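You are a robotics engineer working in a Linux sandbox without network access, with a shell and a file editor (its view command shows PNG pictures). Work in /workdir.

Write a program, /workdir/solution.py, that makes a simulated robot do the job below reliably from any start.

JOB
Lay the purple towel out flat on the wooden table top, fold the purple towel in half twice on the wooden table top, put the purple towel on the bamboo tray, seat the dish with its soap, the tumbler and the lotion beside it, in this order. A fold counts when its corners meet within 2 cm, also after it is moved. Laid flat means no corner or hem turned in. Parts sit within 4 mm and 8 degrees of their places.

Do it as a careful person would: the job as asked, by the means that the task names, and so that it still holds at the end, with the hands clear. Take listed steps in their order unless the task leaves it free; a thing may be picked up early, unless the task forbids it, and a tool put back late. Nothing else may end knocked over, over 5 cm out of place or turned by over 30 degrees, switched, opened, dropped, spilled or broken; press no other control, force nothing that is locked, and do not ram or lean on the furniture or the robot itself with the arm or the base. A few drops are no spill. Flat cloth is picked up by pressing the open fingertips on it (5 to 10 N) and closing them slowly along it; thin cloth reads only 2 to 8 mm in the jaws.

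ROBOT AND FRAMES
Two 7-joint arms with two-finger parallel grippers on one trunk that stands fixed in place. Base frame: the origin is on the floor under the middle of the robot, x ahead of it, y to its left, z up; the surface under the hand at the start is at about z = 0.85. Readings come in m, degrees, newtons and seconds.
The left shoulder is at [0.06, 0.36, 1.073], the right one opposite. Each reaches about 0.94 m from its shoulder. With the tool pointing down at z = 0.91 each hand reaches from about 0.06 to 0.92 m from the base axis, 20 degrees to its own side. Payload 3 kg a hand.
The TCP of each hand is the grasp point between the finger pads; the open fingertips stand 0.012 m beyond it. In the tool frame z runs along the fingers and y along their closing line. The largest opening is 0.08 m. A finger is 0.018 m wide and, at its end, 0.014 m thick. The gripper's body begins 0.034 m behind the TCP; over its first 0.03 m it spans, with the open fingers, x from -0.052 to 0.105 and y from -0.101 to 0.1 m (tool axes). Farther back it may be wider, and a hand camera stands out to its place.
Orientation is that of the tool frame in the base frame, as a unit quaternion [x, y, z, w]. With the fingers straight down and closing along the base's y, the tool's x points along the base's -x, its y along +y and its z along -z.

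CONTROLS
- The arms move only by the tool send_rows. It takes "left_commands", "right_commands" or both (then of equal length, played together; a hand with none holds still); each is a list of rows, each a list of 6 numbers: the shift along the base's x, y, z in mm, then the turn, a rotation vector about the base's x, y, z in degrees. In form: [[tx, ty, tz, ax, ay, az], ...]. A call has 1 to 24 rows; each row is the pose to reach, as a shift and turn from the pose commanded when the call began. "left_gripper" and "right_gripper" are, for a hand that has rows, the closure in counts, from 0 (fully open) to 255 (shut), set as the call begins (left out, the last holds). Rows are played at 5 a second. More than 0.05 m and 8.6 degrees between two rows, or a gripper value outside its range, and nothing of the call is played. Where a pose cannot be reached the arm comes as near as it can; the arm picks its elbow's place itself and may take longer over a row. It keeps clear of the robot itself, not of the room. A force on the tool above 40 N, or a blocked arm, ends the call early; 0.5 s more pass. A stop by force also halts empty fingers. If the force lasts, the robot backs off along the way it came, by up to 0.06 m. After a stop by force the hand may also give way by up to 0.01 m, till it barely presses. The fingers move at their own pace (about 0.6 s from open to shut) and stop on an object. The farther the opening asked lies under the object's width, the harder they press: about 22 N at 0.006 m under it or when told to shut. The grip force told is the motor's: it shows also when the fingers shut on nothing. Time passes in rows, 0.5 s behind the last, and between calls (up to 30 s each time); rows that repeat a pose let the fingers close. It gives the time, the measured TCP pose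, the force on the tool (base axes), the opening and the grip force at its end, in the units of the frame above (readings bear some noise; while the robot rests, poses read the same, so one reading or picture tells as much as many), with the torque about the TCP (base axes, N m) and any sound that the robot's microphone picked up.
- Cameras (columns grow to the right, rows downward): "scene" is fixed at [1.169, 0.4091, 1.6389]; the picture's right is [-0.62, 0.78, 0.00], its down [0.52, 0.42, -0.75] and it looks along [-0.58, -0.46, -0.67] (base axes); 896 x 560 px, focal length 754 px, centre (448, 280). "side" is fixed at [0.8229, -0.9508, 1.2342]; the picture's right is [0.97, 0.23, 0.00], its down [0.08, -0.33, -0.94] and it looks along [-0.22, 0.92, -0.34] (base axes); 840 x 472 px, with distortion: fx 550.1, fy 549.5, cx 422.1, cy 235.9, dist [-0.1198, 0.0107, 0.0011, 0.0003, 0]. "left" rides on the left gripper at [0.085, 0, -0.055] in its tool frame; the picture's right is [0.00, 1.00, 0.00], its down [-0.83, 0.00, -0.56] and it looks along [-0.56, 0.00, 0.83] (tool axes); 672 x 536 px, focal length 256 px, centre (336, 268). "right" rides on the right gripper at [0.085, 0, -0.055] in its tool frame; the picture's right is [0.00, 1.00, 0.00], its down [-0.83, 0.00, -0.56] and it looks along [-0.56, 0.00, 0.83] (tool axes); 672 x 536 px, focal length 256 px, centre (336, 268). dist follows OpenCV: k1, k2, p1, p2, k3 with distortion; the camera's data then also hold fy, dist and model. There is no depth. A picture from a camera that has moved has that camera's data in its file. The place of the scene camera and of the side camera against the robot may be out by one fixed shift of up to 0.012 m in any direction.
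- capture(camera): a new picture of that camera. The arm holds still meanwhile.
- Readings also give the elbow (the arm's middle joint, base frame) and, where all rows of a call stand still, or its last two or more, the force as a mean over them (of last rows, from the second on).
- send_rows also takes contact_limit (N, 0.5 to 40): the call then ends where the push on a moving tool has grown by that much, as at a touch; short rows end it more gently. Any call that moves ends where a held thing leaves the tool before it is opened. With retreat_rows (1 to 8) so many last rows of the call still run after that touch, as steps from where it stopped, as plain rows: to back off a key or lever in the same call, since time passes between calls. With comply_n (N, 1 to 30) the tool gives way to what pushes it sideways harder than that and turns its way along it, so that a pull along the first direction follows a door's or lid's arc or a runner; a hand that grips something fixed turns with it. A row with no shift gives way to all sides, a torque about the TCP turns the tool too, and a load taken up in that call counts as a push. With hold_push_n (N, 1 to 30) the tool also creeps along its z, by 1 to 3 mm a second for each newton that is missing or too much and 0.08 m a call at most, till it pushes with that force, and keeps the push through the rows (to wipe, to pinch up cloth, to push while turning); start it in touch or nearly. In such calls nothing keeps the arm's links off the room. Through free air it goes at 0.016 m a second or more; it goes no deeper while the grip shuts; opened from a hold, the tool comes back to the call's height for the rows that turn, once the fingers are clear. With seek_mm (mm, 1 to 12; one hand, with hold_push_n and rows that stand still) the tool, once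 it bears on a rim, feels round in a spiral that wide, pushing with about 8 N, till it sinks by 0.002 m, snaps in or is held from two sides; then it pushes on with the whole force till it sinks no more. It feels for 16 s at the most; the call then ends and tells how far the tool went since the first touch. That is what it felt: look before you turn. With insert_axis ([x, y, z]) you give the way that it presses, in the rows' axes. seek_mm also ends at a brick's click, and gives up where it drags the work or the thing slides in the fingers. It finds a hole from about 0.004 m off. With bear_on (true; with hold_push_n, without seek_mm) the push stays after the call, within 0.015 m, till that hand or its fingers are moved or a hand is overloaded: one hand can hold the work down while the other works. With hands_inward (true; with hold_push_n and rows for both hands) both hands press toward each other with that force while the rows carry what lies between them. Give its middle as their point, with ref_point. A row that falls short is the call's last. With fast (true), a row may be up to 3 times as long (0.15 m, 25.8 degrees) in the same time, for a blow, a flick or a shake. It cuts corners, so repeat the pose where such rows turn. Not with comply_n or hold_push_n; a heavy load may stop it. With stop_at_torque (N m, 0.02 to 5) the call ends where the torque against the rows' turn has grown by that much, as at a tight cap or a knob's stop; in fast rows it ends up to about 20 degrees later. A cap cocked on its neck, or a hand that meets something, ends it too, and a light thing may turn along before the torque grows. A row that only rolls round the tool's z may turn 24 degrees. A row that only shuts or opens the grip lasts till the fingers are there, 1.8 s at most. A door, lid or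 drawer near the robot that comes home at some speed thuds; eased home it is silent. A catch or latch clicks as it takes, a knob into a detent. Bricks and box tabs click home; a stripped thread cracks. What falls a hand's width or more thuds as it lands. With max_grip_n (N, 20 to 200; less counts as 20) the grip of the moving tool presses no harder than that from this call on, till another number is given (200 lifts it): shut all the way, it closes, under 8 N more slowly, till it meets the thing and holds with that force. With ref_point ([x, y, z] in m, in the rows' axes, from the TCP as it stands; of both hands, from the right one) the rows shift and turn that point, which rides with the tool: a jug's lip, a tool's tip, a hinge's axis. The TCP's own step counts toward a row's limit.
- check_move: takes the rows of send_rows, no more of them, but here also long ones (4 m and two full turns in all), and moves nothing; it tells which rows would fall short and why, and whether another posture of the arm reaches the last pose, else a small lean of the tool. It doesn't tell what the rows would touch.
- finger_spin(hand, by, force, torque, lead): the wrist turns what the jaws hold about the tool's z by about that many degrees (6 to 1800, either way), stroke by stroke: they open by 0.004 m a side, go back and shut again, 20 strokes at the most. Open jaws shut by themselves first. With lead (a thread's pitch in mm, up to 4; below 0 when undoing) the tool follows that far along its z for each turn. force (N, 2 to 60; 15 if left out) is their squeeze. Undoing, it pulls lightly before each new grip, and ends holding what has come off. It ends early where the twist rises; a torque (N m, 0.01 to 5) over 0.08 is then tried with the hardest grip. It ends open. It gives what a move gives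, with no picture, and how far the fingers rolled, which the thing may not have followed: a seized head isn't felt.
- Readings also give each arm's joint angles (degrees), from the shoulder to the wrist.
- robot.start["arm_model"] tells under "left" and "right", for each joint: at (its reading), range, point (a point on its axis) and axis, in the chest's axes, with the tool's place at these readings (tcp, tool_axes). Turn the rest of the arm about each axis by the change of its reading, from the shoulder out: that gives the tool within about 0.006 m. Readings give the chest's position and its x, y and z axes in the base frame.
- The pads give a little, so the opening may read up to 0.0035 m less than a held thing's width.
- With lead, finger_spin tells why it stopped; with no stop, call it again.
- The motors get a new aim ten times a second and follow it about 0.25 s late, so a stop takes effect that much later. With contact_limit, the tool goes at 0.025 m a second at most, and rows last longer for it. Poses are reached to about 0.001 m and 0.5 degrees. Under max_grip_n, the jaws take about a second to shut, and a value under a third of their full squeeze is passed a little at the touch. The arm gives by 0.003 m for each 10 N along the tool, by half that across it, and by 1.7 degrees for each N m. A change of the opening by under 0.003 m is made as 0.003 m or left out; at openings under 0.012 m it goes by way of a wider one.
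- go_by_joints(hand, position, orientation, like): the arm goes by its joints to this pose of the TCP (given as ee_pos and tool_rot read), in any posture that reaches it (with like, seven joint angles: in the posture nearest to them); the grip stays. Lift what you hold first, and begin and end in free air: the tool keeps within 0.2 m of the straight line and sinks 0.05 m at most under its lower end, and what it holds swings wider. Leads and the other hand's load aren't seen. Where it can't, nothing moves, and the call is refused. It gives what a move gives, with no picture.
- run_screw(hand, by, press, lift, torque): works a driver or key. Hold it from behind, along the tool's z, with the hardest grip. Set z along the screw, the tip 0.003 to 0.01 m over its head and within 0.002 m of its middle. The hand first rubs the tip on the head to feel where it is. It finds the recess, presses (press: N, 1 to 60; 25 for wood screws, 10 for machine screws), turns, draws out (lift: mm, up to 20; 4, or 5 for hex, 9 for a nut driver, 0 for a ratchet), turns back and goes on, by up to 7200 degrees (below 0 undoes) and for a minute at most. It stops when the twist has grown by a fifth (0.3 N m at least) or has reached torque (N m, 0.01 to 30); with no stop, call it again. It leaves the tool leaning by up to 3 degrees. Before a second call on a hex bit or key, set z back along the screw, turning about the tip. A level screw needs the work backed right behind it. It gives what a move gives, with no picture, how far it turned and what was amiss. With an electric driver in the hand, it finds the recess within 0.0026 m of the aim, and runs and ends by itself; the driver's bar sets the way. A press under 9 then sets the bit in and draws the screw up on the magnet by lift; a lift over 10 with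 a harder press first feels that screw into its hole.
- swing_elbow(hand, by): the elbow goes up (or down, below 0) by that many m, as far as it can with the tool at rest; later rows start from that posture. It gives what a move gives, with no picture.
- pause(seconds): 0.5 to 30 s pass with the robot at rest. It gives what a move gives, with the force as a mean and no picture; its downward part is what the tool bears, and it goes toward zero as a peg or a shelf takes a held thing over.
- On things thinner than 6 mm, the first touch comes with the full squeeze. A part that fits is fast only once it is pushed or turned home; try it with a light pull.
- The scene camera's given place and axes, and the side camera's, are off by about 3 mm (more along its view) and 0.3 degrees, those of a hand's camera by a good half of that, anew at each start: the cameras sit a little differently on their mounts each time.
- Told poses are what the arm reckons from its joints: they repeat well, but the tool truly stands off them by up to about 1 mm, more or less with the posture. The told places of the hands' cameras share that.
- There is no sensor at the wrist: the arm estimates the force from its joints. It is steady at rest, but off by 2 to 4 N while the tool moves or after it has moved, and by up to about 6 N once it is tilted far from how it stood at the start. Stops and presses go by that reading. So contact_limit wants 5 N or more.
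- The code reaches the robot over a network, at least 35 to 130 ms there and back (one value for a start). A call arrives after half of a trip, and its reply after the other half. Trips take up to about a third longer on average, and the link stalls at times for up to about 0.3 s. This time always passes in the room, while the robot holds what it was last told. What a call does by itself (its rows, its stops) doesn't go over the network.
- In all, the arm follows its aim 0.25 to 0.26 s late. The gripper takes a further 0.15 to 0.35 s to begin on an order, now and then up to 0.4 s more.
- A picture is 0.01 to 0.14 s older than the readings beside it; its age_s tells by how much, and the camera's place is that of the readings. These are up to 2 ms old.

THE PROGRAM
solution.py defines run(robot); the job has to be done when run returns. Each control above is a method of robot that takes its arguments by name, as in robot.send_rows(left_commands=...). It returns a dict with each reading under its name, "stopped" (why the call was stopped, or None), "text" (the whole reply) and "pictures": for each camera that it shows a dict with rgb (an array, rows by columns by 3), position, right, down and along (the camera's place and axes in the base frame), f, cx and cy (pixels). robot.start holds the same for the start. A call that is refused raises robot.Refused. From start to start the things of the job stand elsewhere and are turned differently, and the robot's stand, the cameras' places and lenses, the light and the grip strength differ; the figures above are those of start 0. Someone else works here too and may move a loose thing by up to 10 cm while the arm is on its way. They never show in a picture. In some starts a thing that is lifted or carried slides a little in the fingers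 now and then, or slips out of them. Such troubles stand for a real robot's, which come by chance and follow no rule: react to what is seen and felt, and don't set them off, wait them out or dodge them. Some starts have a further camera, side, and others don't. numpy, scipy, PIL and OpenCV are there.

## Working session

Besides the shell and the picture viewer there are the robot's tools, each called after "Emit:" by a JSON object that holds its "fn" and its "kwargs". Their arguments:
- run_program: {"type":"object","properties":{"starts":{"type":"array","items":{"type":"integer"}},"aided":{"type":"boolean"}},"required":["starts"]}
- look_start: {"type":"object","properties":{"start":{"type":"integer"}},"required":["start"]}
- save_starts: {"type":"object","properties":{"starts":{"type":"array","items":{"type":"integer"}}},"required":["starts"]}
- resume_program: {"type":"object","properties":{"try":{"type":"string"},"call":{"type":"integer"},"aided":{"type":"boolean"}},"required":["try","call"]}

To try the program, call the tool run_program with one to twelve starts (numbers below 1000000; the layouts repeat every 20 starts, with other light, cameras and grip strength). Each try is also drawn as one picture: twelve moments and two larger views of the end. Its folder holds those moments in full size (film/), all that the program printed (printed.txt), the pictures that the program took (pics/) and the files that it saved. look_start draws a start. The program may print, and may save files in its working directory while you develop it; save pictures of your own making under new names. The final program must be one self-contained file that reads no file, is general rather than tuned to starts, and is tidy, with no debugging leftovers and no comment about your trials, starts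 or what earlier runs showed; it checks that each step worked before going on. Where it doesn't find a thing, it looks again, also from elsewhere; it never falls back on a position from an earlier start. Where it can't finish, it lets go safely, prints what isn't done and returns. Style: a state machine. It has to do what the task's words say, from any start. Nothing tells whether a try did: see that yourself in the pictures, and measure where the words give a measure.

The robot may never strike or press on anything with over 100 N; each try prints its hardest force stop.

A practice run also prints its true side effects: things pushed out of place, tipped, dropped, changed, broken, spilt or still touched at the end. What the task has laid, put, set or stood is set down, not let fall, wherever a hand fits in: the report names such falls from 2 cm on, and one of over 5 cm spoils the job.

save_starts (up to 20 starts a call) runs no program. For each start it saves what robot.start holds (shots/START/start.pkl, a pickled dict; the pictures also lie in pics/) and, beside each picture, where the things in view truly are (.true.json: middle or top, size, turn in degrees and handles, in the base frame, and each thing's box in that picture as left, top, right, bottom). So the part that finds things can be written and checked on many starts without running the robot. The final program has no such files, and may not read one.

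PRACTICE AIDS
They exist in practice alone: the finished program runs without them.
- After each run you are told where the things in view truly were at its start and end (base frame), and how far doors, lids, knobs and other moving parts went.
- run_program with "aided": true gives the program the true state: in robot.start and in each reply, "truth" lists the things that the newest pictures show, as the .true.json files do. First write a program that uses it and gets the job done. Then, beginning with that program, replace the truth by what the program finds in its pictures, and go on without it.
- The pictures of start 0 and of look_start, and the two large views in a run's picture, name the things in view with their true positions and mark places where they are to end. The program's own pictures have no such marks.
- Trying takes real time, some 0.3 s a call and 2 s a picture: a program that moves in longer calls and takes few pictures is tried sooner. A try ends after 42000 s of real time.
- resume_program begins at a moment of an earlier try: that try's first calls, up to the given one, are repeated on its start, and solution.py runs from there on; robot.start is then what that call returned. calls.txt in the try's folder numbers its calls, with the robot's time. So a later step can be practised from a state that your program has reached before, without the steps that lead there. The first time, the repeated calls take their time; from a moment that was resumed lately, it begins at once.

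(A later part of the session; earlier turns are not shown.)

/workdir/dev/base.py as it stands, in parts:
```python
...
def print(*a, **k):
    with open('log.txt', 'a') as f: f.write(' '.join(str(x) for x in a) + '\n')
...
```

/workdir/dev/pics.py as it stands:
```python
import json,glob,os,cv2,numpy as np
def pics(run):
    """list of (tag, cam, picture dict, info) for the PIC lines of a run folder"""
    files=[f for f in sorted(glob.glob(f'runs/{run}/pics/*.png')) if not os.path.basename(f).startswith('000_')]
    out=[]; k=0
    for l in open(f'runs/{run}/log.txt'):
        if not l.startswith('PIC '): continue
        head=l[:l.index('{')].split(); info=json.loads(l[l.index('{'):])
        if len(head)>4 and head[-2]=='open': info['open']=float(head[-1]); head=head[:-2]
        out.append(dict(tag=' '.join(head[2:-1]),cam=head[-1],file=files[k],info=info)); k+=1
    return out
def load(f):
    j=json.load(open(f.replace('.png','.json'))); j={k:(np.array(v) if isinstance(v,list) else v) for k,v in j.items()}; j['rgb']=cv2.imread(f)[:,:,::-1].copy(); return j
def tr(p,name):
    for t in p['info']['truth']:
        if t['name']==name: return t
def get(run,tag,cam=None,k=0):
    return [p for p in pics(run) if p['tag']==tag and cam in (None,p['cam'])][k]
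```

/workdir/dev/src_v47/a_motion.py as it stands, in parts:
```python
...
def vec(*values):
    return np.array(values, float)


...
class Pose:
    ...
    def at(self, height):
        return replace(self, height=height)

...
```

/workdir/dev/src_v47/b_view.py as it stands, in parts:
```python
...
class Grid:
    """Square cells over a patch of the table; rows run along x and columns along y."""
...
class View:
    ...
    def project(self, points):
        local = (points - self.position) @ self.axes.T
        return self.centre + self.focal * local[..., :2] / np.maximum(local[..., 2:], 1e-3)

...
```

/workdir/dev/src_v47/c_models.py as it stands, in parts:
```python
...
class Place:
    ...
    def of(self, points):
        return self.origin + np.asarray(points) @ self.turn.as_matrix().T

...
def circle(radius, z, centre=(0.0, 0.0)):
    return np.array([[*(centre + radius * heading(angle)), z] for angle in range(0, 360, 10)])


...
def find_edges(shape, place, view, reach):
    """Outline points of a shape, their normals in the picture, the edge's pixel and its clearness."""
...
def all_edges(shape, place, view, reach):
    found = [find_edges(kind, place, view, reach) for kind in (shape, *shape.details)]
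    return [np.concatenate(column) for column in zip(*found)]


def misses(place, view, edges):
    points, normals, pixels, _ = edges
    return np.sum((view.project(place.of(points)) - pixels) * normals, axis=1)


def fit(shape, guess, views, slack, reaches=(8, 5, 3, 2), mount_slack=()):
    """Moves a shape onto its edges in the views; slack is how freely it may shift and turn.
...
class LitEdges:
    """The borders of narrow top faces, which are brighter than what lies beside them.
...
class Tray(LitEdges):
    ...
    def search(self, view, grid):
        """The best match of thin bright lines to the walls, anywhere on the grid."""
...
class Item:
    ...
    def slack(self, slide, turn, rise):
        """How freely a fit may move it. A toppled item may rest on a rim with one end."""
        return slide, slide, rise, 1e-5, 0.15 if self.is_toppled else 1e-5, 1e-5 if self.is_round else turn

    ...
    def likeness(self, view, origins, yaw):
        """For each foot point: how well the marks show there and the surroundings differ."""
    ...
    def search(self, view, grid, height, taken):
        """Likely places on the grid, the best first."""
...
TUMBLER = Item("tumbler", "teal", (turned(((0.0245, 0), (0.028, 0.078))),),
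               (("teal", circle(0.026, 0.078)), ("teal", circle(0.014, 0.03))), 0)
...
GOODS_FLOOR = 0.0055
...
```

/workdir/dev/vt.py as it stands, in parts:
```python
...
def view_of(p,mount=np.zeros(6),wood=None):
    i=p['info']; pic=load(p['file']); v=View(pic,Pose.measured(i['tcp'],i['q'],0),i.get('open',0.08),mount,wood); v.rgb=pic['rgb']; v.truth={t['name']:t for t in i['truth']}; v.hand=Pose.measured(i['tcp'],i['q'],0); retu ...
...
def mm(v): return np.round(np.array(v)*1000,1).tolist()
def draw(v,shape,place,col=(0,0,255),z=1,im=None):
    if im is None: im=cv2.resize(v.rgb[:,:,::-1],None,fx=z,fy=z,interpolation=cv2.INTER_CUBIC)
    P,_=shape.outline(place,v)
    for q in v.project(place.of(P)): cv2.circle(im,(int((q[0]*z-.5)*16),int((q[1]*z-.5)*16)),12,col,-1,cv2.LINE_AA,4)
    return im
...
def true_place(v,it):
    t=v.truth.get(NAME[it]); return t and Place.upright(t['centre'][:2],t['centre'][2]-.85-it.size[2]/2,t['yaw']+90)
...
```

```bash
cd /workdir; ls runs | cut -d_ -f1 | uniq -c | tr '\n' ' '; echo; for f in runs/0[234]*/log.txt; do r=$(basename $(dirname $f)); case $r in 048*|049*) continue;; esac; if grep -q 'slipped out$' $f; then echo "== $r"; grep -v '^PIC' $f | grep -A1 -B2 'slipped out$' | sed 's/ J \[.*//' | cut -c1-210 | head -8; fi; done | head -90
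```

```text
      1 002       1 003       4 004      12 006       8 007      12 008      12 009       8 010      12 011      12 012       1 013       1 014       1 015       1 016       1 017       1 018       3 019       1 020      12 021       1 022      12 023       1 024       5 025      12 026       4 027       1 028      12 029       1 030       1 031       1 032      12 033       1 034       1 035      12 036       1 037       1 038       1 039       1 040      12 041      12 042       1 043       1 044       1 045       1 046       1 047       5 048      12 049 
== 033_start130
S take_item ok t247-258 dish [-67.0, -109.0, 18.0] y-90 | soap [-64.0, -107.0, 30.0] y-89 | tumbler [19.0, -108.0, 45.0] y-93 | lotion [-218.0, -135.0, 44.0] y-93
S put_item FAIL t258-262 dish [-67.0, -109.0, 18.0] y-90 | soap [-64.0, -107.0, 30.0] y-89 | tumbler [19.0, -108.0, 45.0] y-93 | lotion [-218.0, -135.0, 44.0] y-93
  P put_item: the lotion slipped out
S find_item ok t275-277 dish [-67.0, -109.0, 18.0] y-90 | soap [-64.0, -107.0, 30.0] y-89 | tumbler [19.0, -108.0, 45.0] y-93 | lotion [88.0, -109.0, 45.0] y-87
```

```bash
cd /workdir && for s in 1 3 7 8; do echo "== $s"; grep -v '^PIC' runs/049_start$s/log.txt | sed -n '/dropped from/,$p' | sed 's/ J \[.*//; s/dish .*| tumbler/T/; s/| lotion.*//' | cut -c1-150 | head -32; done
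```

```text
== 1
   dropped from 56
S put_item FAIL t82-91 T [-205.0, -92.0, 44.0] y-92 
  P put_item: the tumbler slipped out
S find_item ok t94-100 T [-179.0, -111.0, 50.0] y-87 
   grasp tumbler h 0.064 p 0 30>30 gap 0.015
   take 76.0 F 0.2
S take_item FAIL t100-102 T [-179.0, -111.0, 50.0] y-87 
  P take_item: the tumbler is no longer there
S find_item ok t105-107 T [-179.0, -111.0, 50.0] y-87 
   grasp tumbler h 0.064 p 0 30>30 gap 0.015
   take 76.0 F 0.1
S take_item FAIL t107-110 T [-179.0, -111.0, 50.0] y-87 
  P take_item: the tumbler is no longer there
S find_item ok t112-123 T [-179.0, -111.0, 50.0] y-87 
   grasp tumbler h 0.064 p 0 30>30 gap 0.015
   take 76.0 F 0.1
S take_item FAIL t123-126 T [-179.0, -111.0, 50.0] y-87 
  P take_item: the tumbler is no longer there
S find_item ok t128-134 T [-179.0, -111.0, 50.0] y-87 
   grasp tumbler h 0.064 p 0 30>30 gap 0.015
   take 76.0 F 0.1
S take_item FAIL t134-138 T [-179.0, -111.0, 50.0] y-87 
  P take_item: the tumbler is no longer there
S find_item ok t140-152 T [-179.0, -111.0, 50.0] y-87 
   grasp tumbler h 0.064 p 0 30>30 gap 0.015
   take 76.0 F 0.1
S take_item FAIL t152-156 T [-179.0, -111.0, 50.0] y-87 
  P take_item: the tumbler is no longer there
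S find_item ok t159-171 T [-179.0, -111.0, 50.0] y-87 
  P Not done: seat the tumbler, seat the lotion
== 3
   dropped from 56
S put_item FAIL t86-93 T [-203.0, -90.0, 44.0] y-92 
  P put_item: the tumbler slipped out
S find_item ok t96-114 T [-174.0, -105.0, 33.0] y-91 
   grasp toppled tumbler h 0.036 p 0 -1>-50 gap 0.015
   !! t119 stopped in row 1 (right hand): the force on the tool changed by as much as was asked; the  []
   take 67.9 F 0.1
S stand_up FAIL t114-119 T [-174.0, -105.0, 33.0] y-91 
  P stand_up: the hand met something over the toppled tumbler
S find_item ok t121-137 T [-174.0, -105.0, 33.0] y-91 
   grasp toppled tumbler h 0.036 p -10 -2>-50 gap 0.008
   !! t142 stopped in row 1 (right hand): the force on the tool changed by as much as was asked; the  []
   take 61.0 F 0.0
S stand_up FAIL t137-142 T [-174.0, -105.0, 33.0] y-91 
  P stand_up: the hand met something over the toppled tumbler
S find_item ok t145-162 T [-174.0, -105.0, 33.0] y-91 
   grasp toppled tumbler h 0.036 p 10 -2>-50 gap 0.015
   !! t168 stopped in row 1 (right hand): the force on the tool changed by as much as was asked; the  []
   take 67.9 F 0.1
S stand_up FAIL t162-168 T [-174.0, -105.0, 33.0] y-91 
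  P stand_up: the hand met something over the toppled tumbler
S find_item ok t170-184 T [-174.0, -105.0, 33.0] y-91 
   grasp toppled tumbler h 0.036 p -20 -2>-50 gap 0.008
   !! t190 stopped in row 1 (right hand): the force on the tool changed by as much as was asked; the  []
   take 61.0 F 0.0
S stand_up FAIL t184-190 T [-174.0, -105.0, 33.0] y-91 
  P stand_up: the hand met something over the toppled tumbler
S find_item ok t192-208 T [-174.0, -105.0, 33.0] y-91 
   grasp toppled tumbler h 0.036 p -30 -1>-50 gap 0.008
   !! t214 stopped in row 1 (right hand): the force on the tool changed by as much as was asked; the  []
   take 61.0 F 0.0
S stand_up FAIL t208-214 T [-174.0, -105.0, 33.0] y-91 
== 7
   dropped from 55
S put_item FAIL t84-94 T [-209.0, -99.0, 44.0] y-87 
  P put_item: the tumbler slipped out
S find_item ok t97-114 T [-190.0, -38.0, 32.0] y142 
   grasp toppled tumbler h 0.036 p 0 60>130 gap 0.015
   take 54.0 F 24.8
   lower [0.7, -0.3, -3.6] True
S stand_up ok t114-131 T [-190.0, -38.0, 32.0] y142 
S find_item ok t131-157 T [-172.0, 259.0, 26.0] y39 
   take 51.7 F 25.3
   !! t170 stopped in row 5 (right hand): the force on the tool changed by as much as was asked; the  []
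   lower [0.8, -0.1, -2.4] True
S stand_up ok t157-175 T [-172.0, 259.0, 26.0] y39 
S find_item FAIL t175-190 T [-161.0, 253.0, 39.0] y-5 
  P find_item: the tumbler is not to be seen
S find_item FAIL t193-206 T [-161.0, 253.0, 39.0] y-5 
  P find_item: the tumbler is not to be seen
S find_item FAIL t208-222 T [-161.0, 253.0, 39.0] y-5 
  P find_item: the tumbler is not to be seen
S find_item FAIL t224-238 T [-161.0, 253.0, 39.0] y-5 
  P find_item: the tumbler is not to be seen
S find_item FAIL t240-253 T [-161.0, 253.0, 39.0] y-5 
  P find_item: the tumbler is not to be seen
S find_item FAIL t256-269 T [-161.0, 253.0, 39.0] y-5 
  P find_item: the tumbler is not to be seen
S find_item FAIL t272-290 T [-161.0, 253.0, 39.0] y-5 
  P find_item: the tumbler is not to be seen
S find_item FAIL t292-306 T [-161.0, 253.0, 39.0] y-5 
  P find_item: the tumbler is not to be seen
S find_item ok t309-322 T [-161.0, 253.0, 39.0] y-5 
   grasp tumbler h 0.064 p 0 30>30 gap 0.015
   take 75.6 F 0.1
== 8
   dropped from 68
S put_item FAIL t24-33 T [-200.0, -74.0, 44.0] y-90 
  P put_item: the dish slipped out
S find_item ok t36-41 T [-200.0, -74.0, 44.0] y-90 
   grasp dish h 0.02 p -20 48>0 gap 0.015
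   take 75.8 F 0.1
S take_item FAIL t41-45 T [-200.0, -74.0, 44.0] y-90 
  P take_item: the dish is no longer there
S find_item ok t47-53 T [-200.0, -74.0, 44.0] y-90 
   grasp dish h 0.02 p -20 48>0 gap 0.015
   take 75.8 F 0.0
S take_item FAIL t53-57 T [-200.0, -74.0, 44.0] y-90 
  P take_item: the dish is no longer there
S find_item ok t59-65 T [-200.0, -74.0, 44.0] y-90 
   grasp dish h 0.02 p -20 48>0 gap 0.015
   take 75.8 F 0.0
S take_item FAIL t65-69 T [-200.0, -74.0, 44.0] y-90 
  P take_item: the dish is no longer there
S find_item ok t72-77 T [-200.0, -74.0, 44.0] y-90 
   grasp dish h 0.02 p -20 48>0 gap 0.015
   take 75.8 F 0.0
S take_item FAIL t77-81 T [-200.0, -74.0, 44.0] y-90 
  P take_item: the dish is no longer there
S find_item ok t84-87 T [-200.0, -74.0, 44.0] y-90 
   grasp dish h 0.02 p -20 49>0 gap 0.015
   take 75.8 F 0.2
S take_item FAIL t87-91 T [-200.0, -74.0, 44.0] y-90 
  P take_item: the dish is no longer there
S find_item ok t93-99 T [-200.0, -74.0, 44.0] y-90 
  P Not done: seat the dish, seat the soap, seat the tumbler, seat the lotion
```

```bash
cd /workdir && for f in runs/0[1234]*/log.txt runs/042*/printed.txt; do r=$(basename $(dirname $f)); case $r in 04[3-9]*) continue;; esac; m=$(grep -v '^PIC' $f | egrep -i 'slipped|no longer|not to be seen|not in its place|sit right|left the tool|leaves the tool|met something|did not close' | cut -c1-80 | sort | uniq -c | tr -s ' ' | tr '\n' ';'); [ -n "$m" ] && echo "$r $m"; done | cut -c1-260; for r in 012 021 023 026 029 033 036 041; do echo -n "$r: "; cat runs/${r}_*/log.txt | grep -c '^S put_item'; done
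```

```text
012_start0  1 !! t151 stopped in row 7 (right hand): the held thing left the tool; the comm;
012_start14  1 !! t21 stopped in row 1 (right hand): the held thing left the tool; the comma;
012_start16  1 !! t192 stopped in row 3 (right hand): the held thing left the tool; the comm;
012_start18  1 !! t29 stopped in row 1 (left hand): the held thing left the tool; the comman;
012_start3  1 !! t30 stopped in row 1 (left hand): the held thing left the tool; the comman;
012_start7  1 !! t46 stopped in row 1 (left hand): the held thing left the tool; the comman;
014_start2  1 !! t75 stopped in row 1 (left hand): the held thing left the tool; the comman;
021_start0  1 !! t81 stopped in row 2 (left hand): the held thing left the tool; the comman;
021_start12  1 !! t88 stopped in row 1 (right hand): the held thing left the tool; the comma;
021_start14  1 !! t74 stopped in row 1 (left hand): the held thing left the tool; the comman;
021_start16  1 !! t86 stopped in row 1 (left hand): the held thing left the tool; the comman;
021_start17  1 !! t88 stopped in row 1 (right hand): the held thing left the tool; the comma;
021_start9  1 !! t84 stopped in row 1 (left hand): the held thing left the tool; the comman;
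025_start10  4 P seat_soap: the soap is no longer there;
025_start12  4 P seat_soap: the soap is no longer there;
026_start100  2 P seat_soap: the soap is no longer there;
026_start107  1 !! t242 stopped in row 4 (right hand): the held thing left the tool; the comm; 1 P seat_lotion: stopped in row 4 (right hand): the held thing left the tool; th; 4 P seat_lotion: the lotion is not to be seen standing;
029_start0  4 P stand_up: the hand met something over the toppled lotion;
029_start5  1 P find_item: the tumbler is not to be seen; 4 P take_item: the tumbler is no longer there;
029_start8  2 P stand_up: the toppled lotion is no longer there;
033_start121  1 P take_item: the tumbler is no longer there;
033_start130  1 P put_item: the lotion slipped out;
033_start137  1 P spread_towel: the towel slipped out of a hand;
035_start137  1 !! t229 stopped in row 1 (right hand): the held thing left the tool; the comm; 1 P spread_towel: stopped in row 1 (right hand): the held thing left the tool; t;
036_start141  1 P take_item: the tumbler is no longer there;
036_start142  2 P find_item: the dish is not to be seen; 1 P take_item: the dish is no longer there; 1 P take_item: the hand met something over the dish; 1 P take_item: the jaws did not close on the dish; 1 P the dish does not sit right;
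039_start142  1 !! t328 stopped in row 4 (right hand): the held thing left the tool; the comm; 1 !! t347 stopped in row 4 (right hand): the held thing left the tool; the comm; 1 !! t370 stopped in row 7 (right hand): the held thing left the tool; the comm; 2 P
040_start142  1 !! t290 stopped in row 17 (right hand): the held thing left the tool; the com; 1 P put_item: stopped in row 17 (right hand): the held thing left the tool; the ;
041_start162  1 !! t198 stopped in row 6 (right hand): the held thing left the tool; the comm; 1 P put_item: stopped in row 6 (right hand): the held thing left the tool; the c;
041_start163  1 !! t308 stopped in row 5 (right hand): the held thing left the tool; the comm; 1 P put_item: stopped in row 5 (right hand): the held thing left the tool; the c;
041_start172  1 !! t253 stopped in row 5 (right hand): the held thing left the tool; the comm; 1 !! t296 stopped in row 4 (right hand): the held thing left the tool; the comm; 1 P put_item: stopped in row 4 (right hand): the held thing left the tool; the c; 1 
041_start178  1 !! t197 stopped in row 7 (right hand): the held thing left the tool; the comm; 1 P put_item: stopped in row 7 (right hand): the held thing left the tool; the c;
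042_start212  1 put_item: stopped in row 6 (right hand): the held thing left the tool; the comma; 6 stand_up: the toppled tumbler is no longer there;
042_start215  1 take_item: the tumbler is no longer there;
012: 0
021: 0
023: 0
026: 0
029: 6
033: 44
036: 41
041: 53
```

```bash
cd /workdir && cat dev/sheet.py | head -30; for s in 1 3 7 8; do grep '^PIC' runs/049_start$s/log.txt | cut -d' ' -f2,3 | tr '\n' ';' | cut -c1-900; echo; done; ls runs/049_start7/pics | head -5
```

```text
"""python dev/sheet.py RUN 'tag cam [x y w h]' ... -> /tmp/s.png"""
import sys; sys.path.insert(0,'/workdir/dev')
from pics import *
def sheet(run,specs,cols=3,size=(400,300),out='/tmp/s.png'):
    ims=[]
    for sp in specs:
        w=sp.split(); r=run
        if '@' in w[0]: w[0],r=w[0].split('@')
        k=0
        if '#' in w[0]: w[0],k=w[0].split('#'); k=int(k)
        im=cv2.imread(get(r,w[0],w[1],k)['file'])
        if len(w)>2: x,y,a,b=map(int,w[2:]); im=im[y:y+b,x:x+a]
        s=min(size[0]/im.shape[1],size[1]/im.shape[0]); im=cv2.resize(im,None,fx=s,fy=s,interpolation=cv2.INTER_AREA if s<1 else cv2.INTER_CUBIC)
        c=np.zeros((size[1],size[0],3),np.uint8); c[:im.shape[0],:im.shape[1]]=im[:size[1],:size[0]]
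        cv2.putText(c,' '.join(sp.split()[:2]),(4,14),0,.45,(0,255,255),1); ims.append(c)
    while len(ims)%cols: ims.append(np.zeros_like(ims[0]))
    cv2.imwrite(out,np.vstack([np.hstack(ims[i:i+cols]) for i in range(0,len(ims),cols)]))
if __name__=='__main__': sheet(sys.argv[1],sys.argv[2:])
1 survey;2 survey;3 survey;4 survey;5 find_item;6 take_item;7 put_item;8 check_seat;9 check_seat;10 find_item;11 take_item;12 put_item;13 check_seat;14 find_item;15 take_item;16 find_item;17 find_item;18 take_item;19 find_item;20 take_item;21 find_item;22 find_item;23 find_item;24 find_item;25 take_item;26 find_item;27 find_item;28 take_item;29 find_item;30 find_item;31 find_item;32 find_item;33 take_item;34 find_item;35 find_item;36 find_item;37 find_item;

1 survey;2 survey;3 survey;4 survey;5 find_item;6 take_item;7 put_item;8 check_seat;9 check_seat;10 find_item;11 take_item;12 put_item;13 check_seat;14 find_item;15 take_item;16 find_item;17 find_item;18 find_item;19 find_item;20 find_item;21 stand_up;22 find_item;23 find_item;24 find_item;25 find_item;26 find_item;27 stand_up;28 find_item;29 find_item;30 find_item;31 find_item;32 find_item;33 stand_up;34 find_item;35 find_item;36 find_item;37 find_item;38 find_item;39 stand_up;40 find_item;41 find_item;42 find_item;43 find_item;44 find_item;45 stand_up;46 find_item;47 find_item;48 find_item;49 find_item;50 find_item;51 stand_up;52 find_item;53 find_item;54 find_item;55 find_item;56 find_item;

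1 survey;2 survey;3 survey;4 survey;5 find_item;6 take_item;7 put_item;8 check_seat;9 check_seat;10 find_item;11 take_item;12 put_item;13 check_seat;14 find_item;15 take_item;16 find_item;17 find_item;18 find_item;19 find_item;20 find_item;21 stand_up;22 find_item;23 find_item;24 find_item;25 find_item;26 find_item;27 find_item;28 stand_up;29 find_item;30 find_item;31 find_item;32 find_item;33 find_item;34 find_item;35 find_item;36 find_item;37 find_item;38 find_item;39 find_item;40 find_item;41 find_item;42 find_item;43 find_item;44 find_item;45 find_item;46 find_item;47 find_item;48 find_item;49 find_item;50 find_item;51 find_item;52 find_item;53 find_item;54 find_item;55 find_item;56 find_item;57 find_item;58 find_item;59 find_item;60 find_item;61 find_item;62 find_item;63 find_item;64 find_item;65 find_item;66 take_item;

1 survey;2 survey;3 survey;4 survey;5 find_item;6 take_item;7 find_item;8 find_item;9 take_item;10 find_item;11 find_item;12 take_item;13 find_item;14 find_item;15 take_item;16 find_item;17 find_item;18 take_item;19 find_item;20 take_item;21 find_item;22 find_item;

000_left.json
000_left.png
000_right.json
000_right.png
000_scene.json
```

```bash
cd /workdir && for r in 026_start107 041_start162 041_start163 041_start172 041_start178; do echo "== $r"; grep -v '^PIC' runs/$r/log.txt | grep -B3 -A4 'held thing left' | grep -v '^  P' | sed 's/ J \[.*//; s/: the held thing.*//' | cut -c1-200; done; python dev/sheet.py 049_start7 'find_item#7 right' 'find_item#12 right' 'stand_up#1 right' 'find_item#15 right' 'find_item#16 right' 'take_item#3 right' 'find_item#3@049_start1 right' 'take_item#3@049_start1 right' 'find_item#7@049_start3 right' 'stand_up@049_start3 right' 'find_item#1@049_start8 right' 'take_item#1@049_start8 right'
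```

```text
== 026_start107
   !! t224 stopped in row 4 (right hand): the force on the tool changed by as much as was asked; the  []
S seat_tumbler ok t207-228 dish [-67.0, -107.0, 15.0] y90 | soap [-66.0, -107.0, 27.0] y-90 | tumbler [20.0, -107.0, 45.0] y-86 | lotion [-205.0, -164.0, 44.0] y-87
   grasp lotion h 0.057 p 0 150>150
   !! t242 stopped in row 4 (right hand)
S seat_lotion FAIL t228-242 dish [-67.0, -107.0, 15.0] y90 | soap [-66.0, -107.0, 27.0] y-90 | tumbler [20.0, -107.0, 45.0] y-86 | lotion [-205.0, -164.0, 44.0] y-87
S seat_lotion FAIL t244-252 dish [-67.0, -107.0, 15.0] y90 | soap [-66.0, -107.0, 27.0] y-90 | tumbler [20.0, -107.0, 45.0] y-86 | lotion [-203.0, -222.0, 18.0] y48
S seat_lotion FAIL t254-259 dish [-67.0, -107.0, 15.0] y90 | soap [-66.0, -107.0, 27.0] y-90 | tumbler [20.0, -107.0, 45.0] y-86 | lotion [-203.0, -222.0, 18.0] y48
== 041_start162
   grasp dish h 0.02 p 0 -89>-0 gap 0.015
   take 55.6 F 23.3
S take_item ok t186-196 dish [-205.0, 123.0, 14.0] y1 | soap [-203.0, 19.0, 17.0] y-54 | tumbler [-218.0, -71.0, 44.0] y179 | lotion [-200.0, -129.0, 44.0] y-89
   !! t198 stopped in row 6 (right hand)
S put_item FAIL t196-198 dish [-205.0, 123.0, 14.0] y1 | soap [-203.0, 19.0, 17.0] y-54 | tumbler [-218.0, -71.0, 44.0] y179 | lotion [-200.0, -129.0, 44.0] y-89
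S find_item ok t205-208 dish [-192.0, 103.0, 14.0] y9 | soap [-203.0, 19.0, 17.0] y-54 | tumbler [-218.0, -71.0, 44.0] y179 | lotion [-200.0, -129.0, 44.0] y-89
   grasp dish h 0.02 p 0 -81>-0 gap 0.015
   take 55.6 F 23.4
S take_item ok t208-218 dish [-192.0, 103.0, 14.0] y9 | soap [-203.0, 19.0, 17.0] y-54 | tumbler [-218.0, -71.0, 44.0] y179 | lotion [-200.0, -129.0, 44.0] y-89
== 041_start163
   grasp lotion h 0.049 p 10 150>150 gap 0.015
   take 30.0 F 22.9
S take_item ok t292-306 dish [-68.0, -108.0, 15.0] y-90 | soap [-68.0, -109.0, 27.0] y-90 | tumbler [20.0, -108.0, 45.0] y-92 | lotion [-205.0, -156.0, 44.0] y-92
   !! t308 stopped in row 5 (right hand)
S put_item FAIL t306-308 dish [-68.0, -108.0, 15.0] y-90 | soap [-68.0, -109.0, 27.0] y-90 | tumbler [20.0, -108.0, 45.0] y-92 | lotion [-205.0, -156.0, 44.0] y-92
S find_item ok t317-327 dish [-68.0, -108.0, 15.0] y-90 | soap [-68.0, -109.0, 27.0] y-90 | tumbler [20.0, -108.0, 45.0] y-92 | lotion [-202.0, -96.0, 20.0] y142
   grasp toppled lotion h 0.018 p 0 51>-50 gap 0.015
   take 28.6 F 22.8
   !! t343 stopped in row 5 (right hand): the force on the tool changed by as much as was asked; the  []
== 041_start172
   grasp tumbler h 0.064 p 0 60>60 gap 0.015
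   take 55.0 F 32.6
S take_item ok t242-251 dish [-68.0, -108.0, 15.0] y-90 | soap [-68.0, -109.0, 27.0] y-90 | tumbler [-208.0, -79.0, 44.0] y-93 | lotion [-212.0, -145.0, 44.0] y-93
   !! t253 stopped in row 5 (right hand)
S put_item FAIL t251-253 dish [-68.0, -108.0, 15.0] y-90 | soap [-68.0, -109.0, 27.0] y-90 | tumbler [-208.0, -79.0, 44.0] y-93 | lotion [-212.0, -145.0, 44.0] y-93
S find_item ok t255-258 dish [-68.0, -108.0, 15.0] y-90 | soap [-68.0, -109.0, 27.0] y-90 | tumbler [-206.0, -80.0, 44.0] y-96 | lotion [-212.0, -145.0, 44.0] y-93
   grasp tumbler h 0.064 p 0 60>60 gap 0.015
   take 54.8 F 32.0
S take_item ok t258-268 dish [-68.0, -108.0, 15.0] y-90 | soap [-68.0, -109.0, 27.0] y-90 | tumbler [-206.0, -80.0, 44.0] y-96 | lotion [-212.0, -145.0, 44.0] y-93
--
   grasp lotion h 0.0765 p -30 150>150 gap 0.015
   take 16.8 F 31.5
S take_item ok t283-294 dish [-68.0, -108.0, 15.0] y-90 | soap [-68.0, -109.0, 27.0] y-90 | tumbler [19.0, -108.0, 45.0] y-96 | lotion [-212.0, -145.0, 44.0] y-93
   !! t296 stopped in row 4 (right hand)
S put_item FAIL t294-296 dish [-68.0, -108.0, 15.0] y-90 | soap [-68.0, -109.0, 27.0] y-90 | tumbler [19.0, -108.0, 45.0] y-96 | lotion [-212.0, -145.0, 44.0] y-93
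S find_item ok t299-304 dish [-68.0, -108.0, 15.0] y-90 | soap [-68.0, -109.0, 27.0] y-90 | tumbler [19.0, -108.0, 45.0] y-96 | lotion [-211.0, -145.0, 44.0] y-79
   grasp lotion h 0.0765 p -30 150>150 gap 0.015
   take 16.8 F 32.5
S take_item ok t304-316 dish [-68.0, -108.0, 15.0] y-90 | soap [-68.0, -109.0, 27.0] y-90 | tumbler [19.0, -108.0, 45.0] y-96 | lotion [-211.0, -145.0, 44.0] y-79
== 041_start178
   grasp dish h 0.02 p 0 86>0 gap 0.015
   take 55.4 F 29.4
S take_item ok t185-195 dish [-206.0, 113.0, 14.0] y-4 | soap [-212.0, 10.0, 17.0] y-59 | tumbler [-218.0, -72.0, 44.0] y-94 | lotion [-222.0, -138.0, 44.0] y-94
   !! t197 stopped in row 7 (right hand)
S put_item FAIL t195-197 dish [-206.0, 113.0, 14.0] y-4 | soap [-212.0, 10.0, 17.0] y-59 | tumbler [-218.0, -72.0, 44.0] y-94 | lotion [-222.0, -138.0, 44.0] y-94
S find_item ok t200-203 dish [-190.0, 88.0, 16.0] y-14 | soap [-213.0, 9.0, 17.0] y-59 | tumbler [-218.0, -72.0, 44.0] y-94 | lotion [-222.0, -138.0, 44.0] y-94
   grasp dish h 0.02 p 0 77>0 gap 0.015
   take 55.7 F 30.2
S take_item ok t203-212 dish [-190.0, 88.0, 16.0] y-14 | soap [-213.0, 9.0, 17.0] y-59 | tumbler [-218.0, -72.0, 44.0] y-94 | lotion [-222.0, -138.0, 44.0] y-94
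```

View /tmp/s.png

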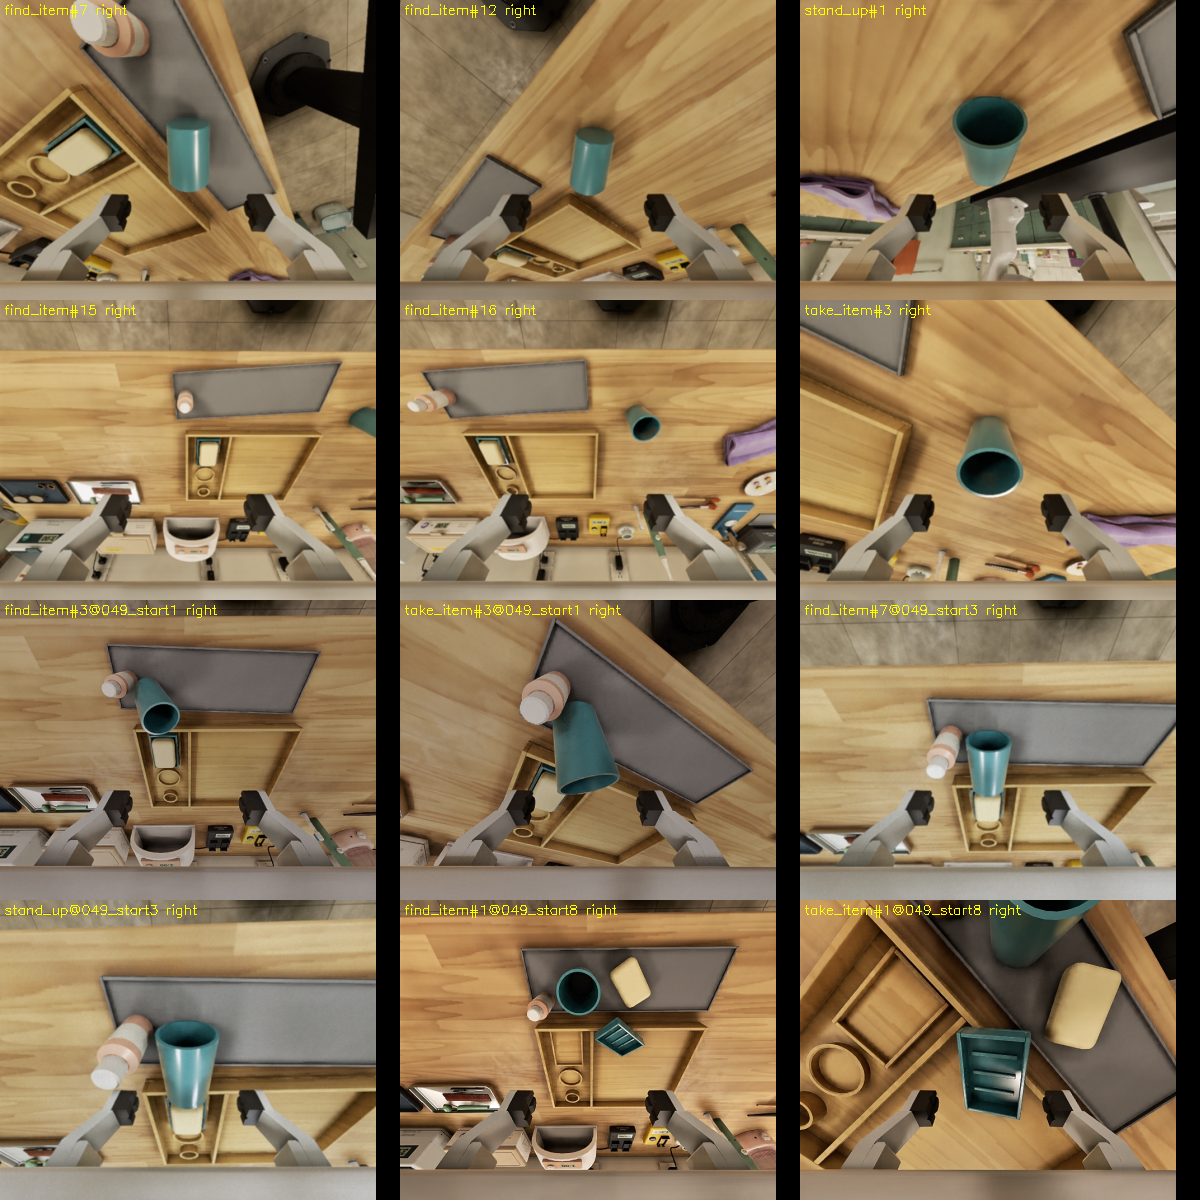

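```bash
cd /workdir && cat dev/pics.py dev/vt.py; cat dev/t_top.py | head -30
```

```text
import json,glob,os,cv2,numpy as np
def pics(run):
    """list of (tag, cam, picture dict, info) for the PIC lines of a run folder"""
    files=[f for f in sorted(glob.glob(f'runs/{run}/pics/*.png')) if not os.path.basename(f).startswith('000_')]
    out=[]; k=0
    for l in open(f'runs/{run}/log.txt'):
        if not l.startswith('PIC '): continue
        head=l[:l.index('{')].split(); info=json.loads(l[l.index('{'):])
        if len(head)>4 and head[-2]=='open': info['open']=float(head[-1]); head=head[:-2]
        out.append(dict(tag=' '.join(head[2:-1]),cam=head[-1],file=files[k],info=info)); k+=1
    return out
def load(f):
    j=json.load(open(f.replace('.png','.json'))); j={k:(np.array(v) if isinstance(v,list) else v) for k,v in j.items()}; j['rgb']=cv2.imread(f)[:,:,::-1].copy(); return j
def tr(p,name):
    for t in p['info']['truth']:
        if t['name']==name: return t
def get(run,tag,cam=None,k=0):
    return [p for p in pics(run) if p['tag']==tag and cam in (None,p['cam'])][k]
import sys,json,glob,pickle; sys.path.insert(0,'/workdir/dev')
from pics import *; from mont import mont
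for _f in sorted(glob.glob('/workdir/src/[a-f]_*.py')): exec(compile(open(_f).read(),_f,'exec'))
def view_of(p,mount=np.zeros(6),wood=None):
    i=p['info']; pic=load(p['file']); v=View(pic,Pose.measured(i['tcp'],i['q'],0),i.get('open',0.08),mount,wood); v.rgb=pic['rgb']; v.truth={t['name']:t for t in i['truth']}; v.hand=Pose.measured(i['tcp'],i['q'],0); return v
def start_view(s,h):
    st=pickle.load(open(f'/workdir/shots/{s}/start.pkl','rb')); v=View(st['pictures'][h],Pose.measured(st[h+'_ee_pos'],st[h+'_tool_rot'],0),0.08,np.zeros(6),None); v.rgb=st['pictures'][h]['rgb']; v.truth={}
    for f in glob.glob(f'/workdir/shots/{s}/pics/*.true.json'):
        j=json.load(open(f))
        for t in (j if isinstance(j,list) else j.get('things',[])): v.truth[t['name']]=t
    return v
SHOTS=sorted(int(d.split('/')[-1]) for d in glob.glob('/workdir/shots/*'))
def mm(v): return np.round(np.array(v)*1000,1).tolist()
def draw(v,shape,place,col=(0,0,255),z=1,im=None):
    if im is None: im=cv2.resize(v.rgb[:,:,::-1],None,fx=z,fy=z,interpolation=cv2.INTER_CUBIC)
    P,_=shape.outline(place,v)
    for q in v.project(place.of(P)): cv2.circle(im,(int((q[0]*z-.5)*16),int((q[1]*z-.5)*16)),12,col,-1,cv2.LINE_AA,4)
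    return im
NAME={DISH:'ribbed soap dish',SOAP:'guest soap',TUMBLER:'teal tumbler',LOTION:'guest lotion bottle'}
def true_place(v,it):
    t=v.truth.get(NAME[it]); return t and Place.upright(t['centre'][:2],t['centre'][2]-.85-it.size[2]/2,t['yaw']+90)
MOUNT={0:[-1.1,0.2,3.3,1.1,0.7,-1.0],2:[0.9,2.0,-2.9,-1.8,4.1,0.5],5:[-0.1,0.3,-1.3,-1.3,-2.4,-1.6],8:[-1.5,0.1,1.2,-3.8,3.3,-0.8],12:[-0.8,0.5,-2.9,-1.1,-2.5,-0.5],13:[-0.2,0.6,3.9,-2.3,-0.9,1.1],17:[-1.4,-1.0,-0.3,1.1,-2.8,2.1],18:[0.5,0.8,-2.3,-2.3,0.9,0.8]}
import sys; sys.path.insert(0,'/workdir/dev')
from vt import *
it=TOPPLED[TUMBLER]
def say(p,t): 
    if not p: return None
    c=p.of([TOPPLED_GRIP-.039,0,.028]); return 'yaw err %4.0f pitch %3.0f centre err %s'%(wrap(p.yaw-t['yaw']-90),math.degrees(math.asin(p.turn.apply([1,0,0])[2])),mm(c-t['centre']))
P=pics('044_start212'); v0=view_of(P[0]); edge=.525; y=-.17
grid=Grid(vec(edge-.04,y-.35),vec(edge+.42,y+.36),.003)
for p in P[:30]:
    v=view_of(p,wood=v0.wood); t=tr(p,'teal tumbler'); c=np.array(t['centre'][:2])
    if p['tag']=='stand_up':
        s,q=locate(it,v,Grid(c-.05,c+.05,.002)); print('close %.2f'%s,say(q,t),'->',q and say(with_ends_told(q,v),t))
        if q:
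            mid=vec(TOPPLED_GRIP-.039,0,.028); near=np.sign(q.turn.inv().apply(v.position-q.of(mid))[0])
            print('     end %.2f top %.2f'%tuple(np.median(v.at('light',q.of(mid+x))) for x in(box([near*.039],(-.008,0,.008),(-.008,0,.008)),box((-.015,0,.015),(-.016,-.008,.008,.016),[.025]))))
    else:
        s,q=locate(it,v,grid,[vec(.747,-.278)])
        if q: print('   over %.2f'%s,say(q,t))
```

```bash
cd /workdir && cat > dev/t_spot.py <<'E'
import sys; sys.path.insert(0,'/workdir/dev')
from vt import *
P=pics('049_start7'); v0=view_of(P[0]); edge=.425; y=-.32
grid=Grid(vec(edge-.04,y-.35),vec(edge+.42,y+.36),.003)
F=[p for p in P if p['tag']=='find_item']
print(tr(F[16],'teal tumbler'))
ims=[]
for p in F[14:23]:
    v=view_of(p,np.array(p['info']['mount']),wood=v0.wood); t=tr(p,'teal tumbler')
    if not t: continue
    it=TUMBLER; tp=true_place(v,it)
    print('true like %.2f'%it.likeness(v,tp.origin[None],0)[0], [round(float(v.at(m,tp.of(q)).mean()),2) for m,q in it.marks], 'met at truth %.2f'%fit(it,tp,[v],it.slack(.001,.1,.001),(2,))[1])
    for g in it.search(v,grid,GOODS_FLOOR,[vec(.647,-.427)]):
        pl,met,_=fit(it,g,[v],it.slack(.01,.2,.002),(8,5,3,2)); print('   guess',mm(g.origin-tp.origin),'fit',mm(pl.origin-tp.origin),'met %.2f like %.2f'%(met,it.likeness(v,pl.origin[None],0)[0]))
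E
python dev/t_spot.py
```

```text
{'name': 'teal tumbler', 'centre': [0.554, -0.067, 0.889], 'size': [0.056, 0.056, 0.078], 'yaw': -5.0, 'tilt': 0, 'foot_top_z': [0.85, 0.928]}
true like 0.00 [0.0, 0.64] met at truth 0.38
true like 0.00 [0.0, 0.58] met at truth 0.47
true like 0.61 [0.91, 0.69] met at truth 0.35
   guess [-4.0, -3.0, 5.5] fit [-4.0, -3.5, 5.0] met 0.38 like 0.40
   guess [14.0, 6.0, 5.5] fit [9.1, 8.1, 5.6] met 0.19 like 0.34
   guess [5.0, 24.0, 5.5] fit [5.2, 24.4, 5.5] met 0.03 like 0.20
true like 0.43 [0.47, 1.0] met at truth 0.17
   guess [-1.0, -9.0, 5.5] fit [0.8, -1.1, 5.4] met 0.47 like 0.37
   guess [14.0, -30.0, 5.5] fit [12.6, -27.3, 5.5] met 0.04 like 0.24
   guess [-7.0, -30.0, 5.5] fit [-6.8, -28.2, 5.5] met 0.08 like 0.23
true like 0.00 [0.0, 0.58] met at truth 0.48
true like 0.00 [0.0, 0.56] met at truth 0.44
true like 0.61 [0.89, 0.71] met at truth 0.36
   guess [-4.0, -3.0, 5.5] fit [-4.2, -4.0, 5.0] met 0.36 like 0.41
   guess [5.0, 15.0, 5.5] fit [7.3, 7.0, 5.5] met 0.18 like 0.35
   guess [23.0, 3.0, 5.5] fit [20.3, 14.0, 5.5] met 0.11 like 0.23
true like 0.42 [0.47, 1.0] met at truth 0.21
   guess [-1.0, -12.0, 5.5] fit [0.7, -0.8, 5.5] met 0.48 like 0.38
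   guess [11.0, -33.0, 5.5] fit [10.8, -29.5, 5.7] met 0.10 like 0.24
   guess [-10.0, -30.0, 5.5] fit [-6.8, -30.2, 5.5] met 0.08 like 0.22
true like 0.00 [0.0, 0.64] met at truth 0.39
```

```bash
cd /workdir && cat > dev/t_spot2.py <<'E'
import sys; sys.path.insert(0,'/workdir/dev')
from vt import *
P=pics('049_start7'); v0=view_of(P[0])
F=[p for p in P if p['tag']=='find_item']
ims=[]
for p in F[16:18]:
    v=view_of(p,np.array(p['info']['mount']),wood=v0.wood); it=TUMBLER; tp=true_place(v,it); print(p['info']['mount'])
    c=v.project(tp.of([[0,0,.04]]))[0]; x,y=(c-45).astype(int); z=5
    im=draw(v,it,tp,z=z); ims.append(im[y*z:(y+90)*z,x*z:(x+90)*z])
    t=cv2.resize((v.looks['teal']*255).astype(np.uint8),None,fx=z,fy=z); ims.append(cv2.cvtColor(t[y*z:(y+90)*z,x*z:(x+90)*z],cv2.COLOR_GRAY2BGR))
    e=all_edges(it,tp,v,4); print(np.round(misses(tp,v,e),1), np.round(e[3],1))
cv2.imwrite('/tmp/s.png',np.vstack([np.hstack(ims[:2]),np.hstack(ims[2:])]))
E
python dev/t_spot2.py
```

```text
[0.0014985679186819653, -0.001376943772824874, 0.003954147287760164, -0.003257220011705804, 0.0023911547379675113, 0.00036560819575530803]
[ 0.5 -0.   0.1  0.5  0.5  1.   0.9  0.8  0.9  0.9  0.9  1.   1.   1.1
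  1.   1.   1.   1.   0.8  0.9  1.   0.9  1.2  1.2  1.4  1.5  1.3  1.5
  2.   1.6  2.   2.   1.8  1.8  1.9  1.5  1.3  1.2  2.1  2.9  4.   4.2
  2.5  2.4  0.3  2.5  1.5  2.   0.8  1.   1.5  1.5  1.1  1.   0.9  0.8
  1.   0.8  3.2  1.5  1.2  1.3  1.3  1.4  1.5  1.3  1.5  1.2  1.5  1.1
  0.9  0.9  0.6  0.1 -1.1 -2.7  0.2  0.2  0.4  0.4  0.3  0.2  0.   0.1
  0.  -0.1  4.3  3.8  2.7  1.8  1.3  0.8  0.7  0.2  0.2  0.2  0.2  0.2
 -0.1 -0.5] [0.8 0.8 0.8 0.8 0.8 0.9 0.9 0.9 0.9 0.9 0.9 0.9 0.9 0.9 0.9 0.9 0.9 0.9
 0.9 0.9 0.9 0.9 0.9 0.9 0.9 0.9 0.9 0.9 0.9 0.9 0.  0.  0.9 0.9 0.9 0.
 0.8 0.7 0.7 0.  0.  0.3 0.1 0.1 0.1 0.  0.  0.  0.1 0.1 0.1 0.  0.1 0.1
 0.1 0.1 0.1 0.1 0.1 0.1 0.1 0.1 0.1 0.1 0.1 0.1 0.1 0.1 0.1 0.1 0.1 0.1
 0.1 0.1 0.1 0.1 0.1 0.1 0.1 0.1 0.1 0.1 0.1 0.1 0.1 0.1 0.  0.6 0.7 0.7
 0.7 0.7 0.7 0.7 0.7 0.7 0.7 0.7 0.7 0.8]
[0.0014985679186819653, -0.001376943772824874, 0.003954147287760164, -0.003257220011705804, 0.0023911547379675113, 0.00036560819575530803]
[-1.5 -1.5 -1.5 -1.5 -1.8 -2.  -2.  -1.6 -0.7  0.7  3.2  3.7  3.9  4.1
  3.7  4.2  0.1  0.4  0.3  0.5  0.9  0.8  1.1 -1.6 -1.9 -1.7 -1.9 -1.8
  0.1 -0.7 -0.2  2.5  2.1  2.2  2.5  2.5  2.3  2.2  2.7  2.8  2.7  2.7
  3.1  3.2  3.6  4.   4.   2.5  2.5  2.4  2.5  2.2  2.5 -2.5  4.   4.4
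  2.5  2.2  2.   4.   4.3  4.   4.   3.5  3.5  3.5  3.5  3.5  4.   4.
  3.5  4.   4.   4.   4.   4.5] [0.  0.  0.  0.  0.8 0.8 0.8 0.8 0.8 0.7 0.4 0.2 0.  0.2 0.2 0.2 0.1 0.1
 0.1 0.1 0.1 0.1 0.1 0.1 0.1 0.1 0.1 0.1 0.1 0.1 0.1 0.2 0.4 0.5 0.6 0.7
 0.  0.6 0.6 0.6 0.7 0.7 0.6 0.7 0.6 0.4 0.2 0.  0.  0.1 0.  0.1 0.  0.
 0.  0.1 0.  0.1 0.1 0.  0.1 0.  0.  0.  0.  0.  0.  0.  0.  0.  0.  0.
 0.  0.  0.  0. ]
```

View /tmp/s.png

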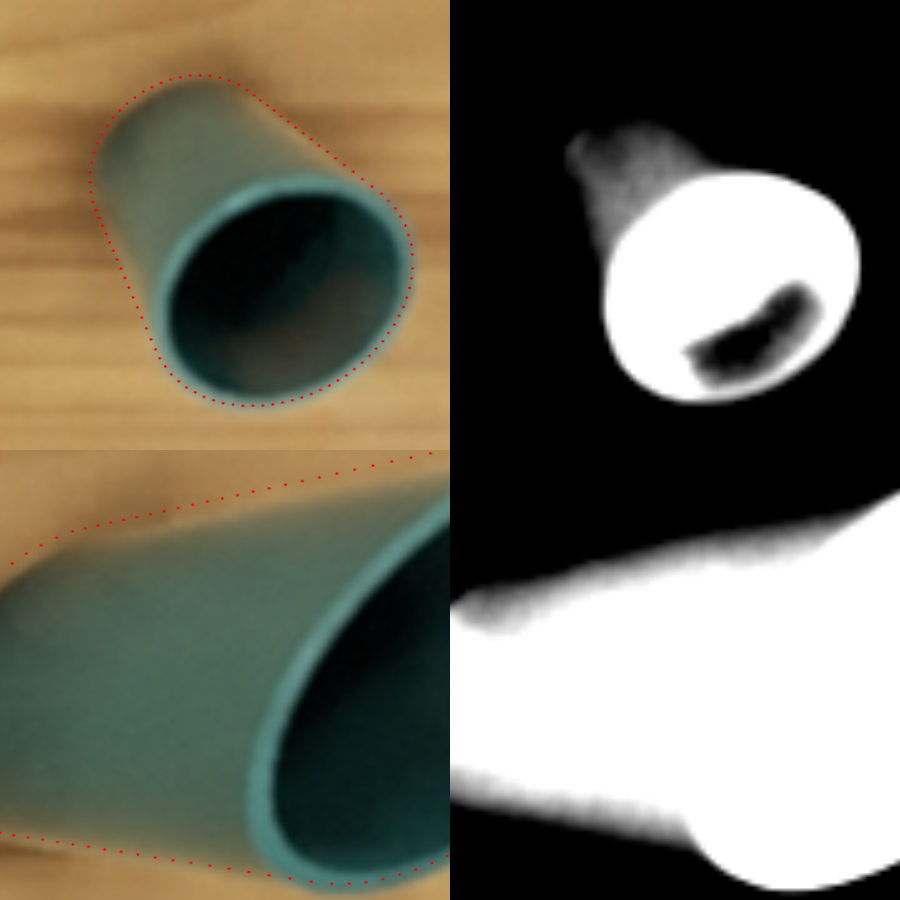

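```bash
cd /workdir && cat > dev/t_rim.py <<'E'
import sys; sys.path.insert(0,'/workdir/dev')
from vt import *
import dataclasses
def variant(r): return dataclasses.replace(TUMBLER,details=(LitEdges((0.003,[circle(r,.078)[::-1]])),))
for s in (0,2,4,6,9,10,11):
    P=pics('049_start%d'%s); v0=view_of(P[0])
    p=[p for p in P if p['tag']=='take_item'][2+(s==9)]
    v=view_of(p,np.array(p['info']['mount']),wood=v0.wood); tp=true_place(v,TUMBLER)
    pl,met,_=fit(TUMBLER,tp,[v],TUMBLER.slack(.003,.1,.0002),(3,2))
    out=[]
    for r in (.024,.0245,.025,.0255):
        e=find_edges(variant(r).details[0],pl,v,3); m=misses(pl,v,e); out.append('%.2f(%.2f)'%(np.median(m),np.mean(e[3]>.2)))
    print(s,'met %.2f'%met,mm(pl.origin-tp.origin),out)
E
python dev/t_rim.py
```

```text
0 met 0.35 [-0.6, 0.7, -0.1] ['-0.19(0.42)', '-0.15(0.35)', '0.35(0.35)', '0.25(0.28)']
2 met 0.86 [0.8, 0.6, -0.0] ['2.29(0.86)', '1.35(0.94)', '0.28(0.98)', '-0.58(0.98)']
4 met 0.89 [0.7, 0.6, 0.1] ['2.53(0.80)', '1.42(0.90)', '0.34(0.98)', '-0.59(0.98)']
6 met 0.88 [1.1, 0.4, 0.0] ['2.23(0.84)', '1.28(0.92)', '0.35(1.00)', '-0.59(0.98)']
9 met 0.00 [0.0, 0.0, 0.0] ['nan(nan)', 'nan(nan)', 'nan(nan)', 'nan(nan)']
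10 met 0.89 [0.3, 0.4, 0.1] ['2.25(0.80)', '1.33(0.90)', '0.39(1.00)', '-0.62(0.96)']
11 met 0.85 [0.6, -1.1, 0.1] ['2.42(0.74)', '1.40(0.84)', '0.31(1.00)', '-0.58(0.94)']
numpy/_core/fromnumeric.py:3860: RuntimeWarning: Mean of empty slice.
  return _methods._mean(a, axis=axis, dtype=dtype,
numpy/_core/_methods.py:144: RuntimeWarning: invalid value encountered in scalar divide
  ret = ret.dtype.type(ret / rcount)
```

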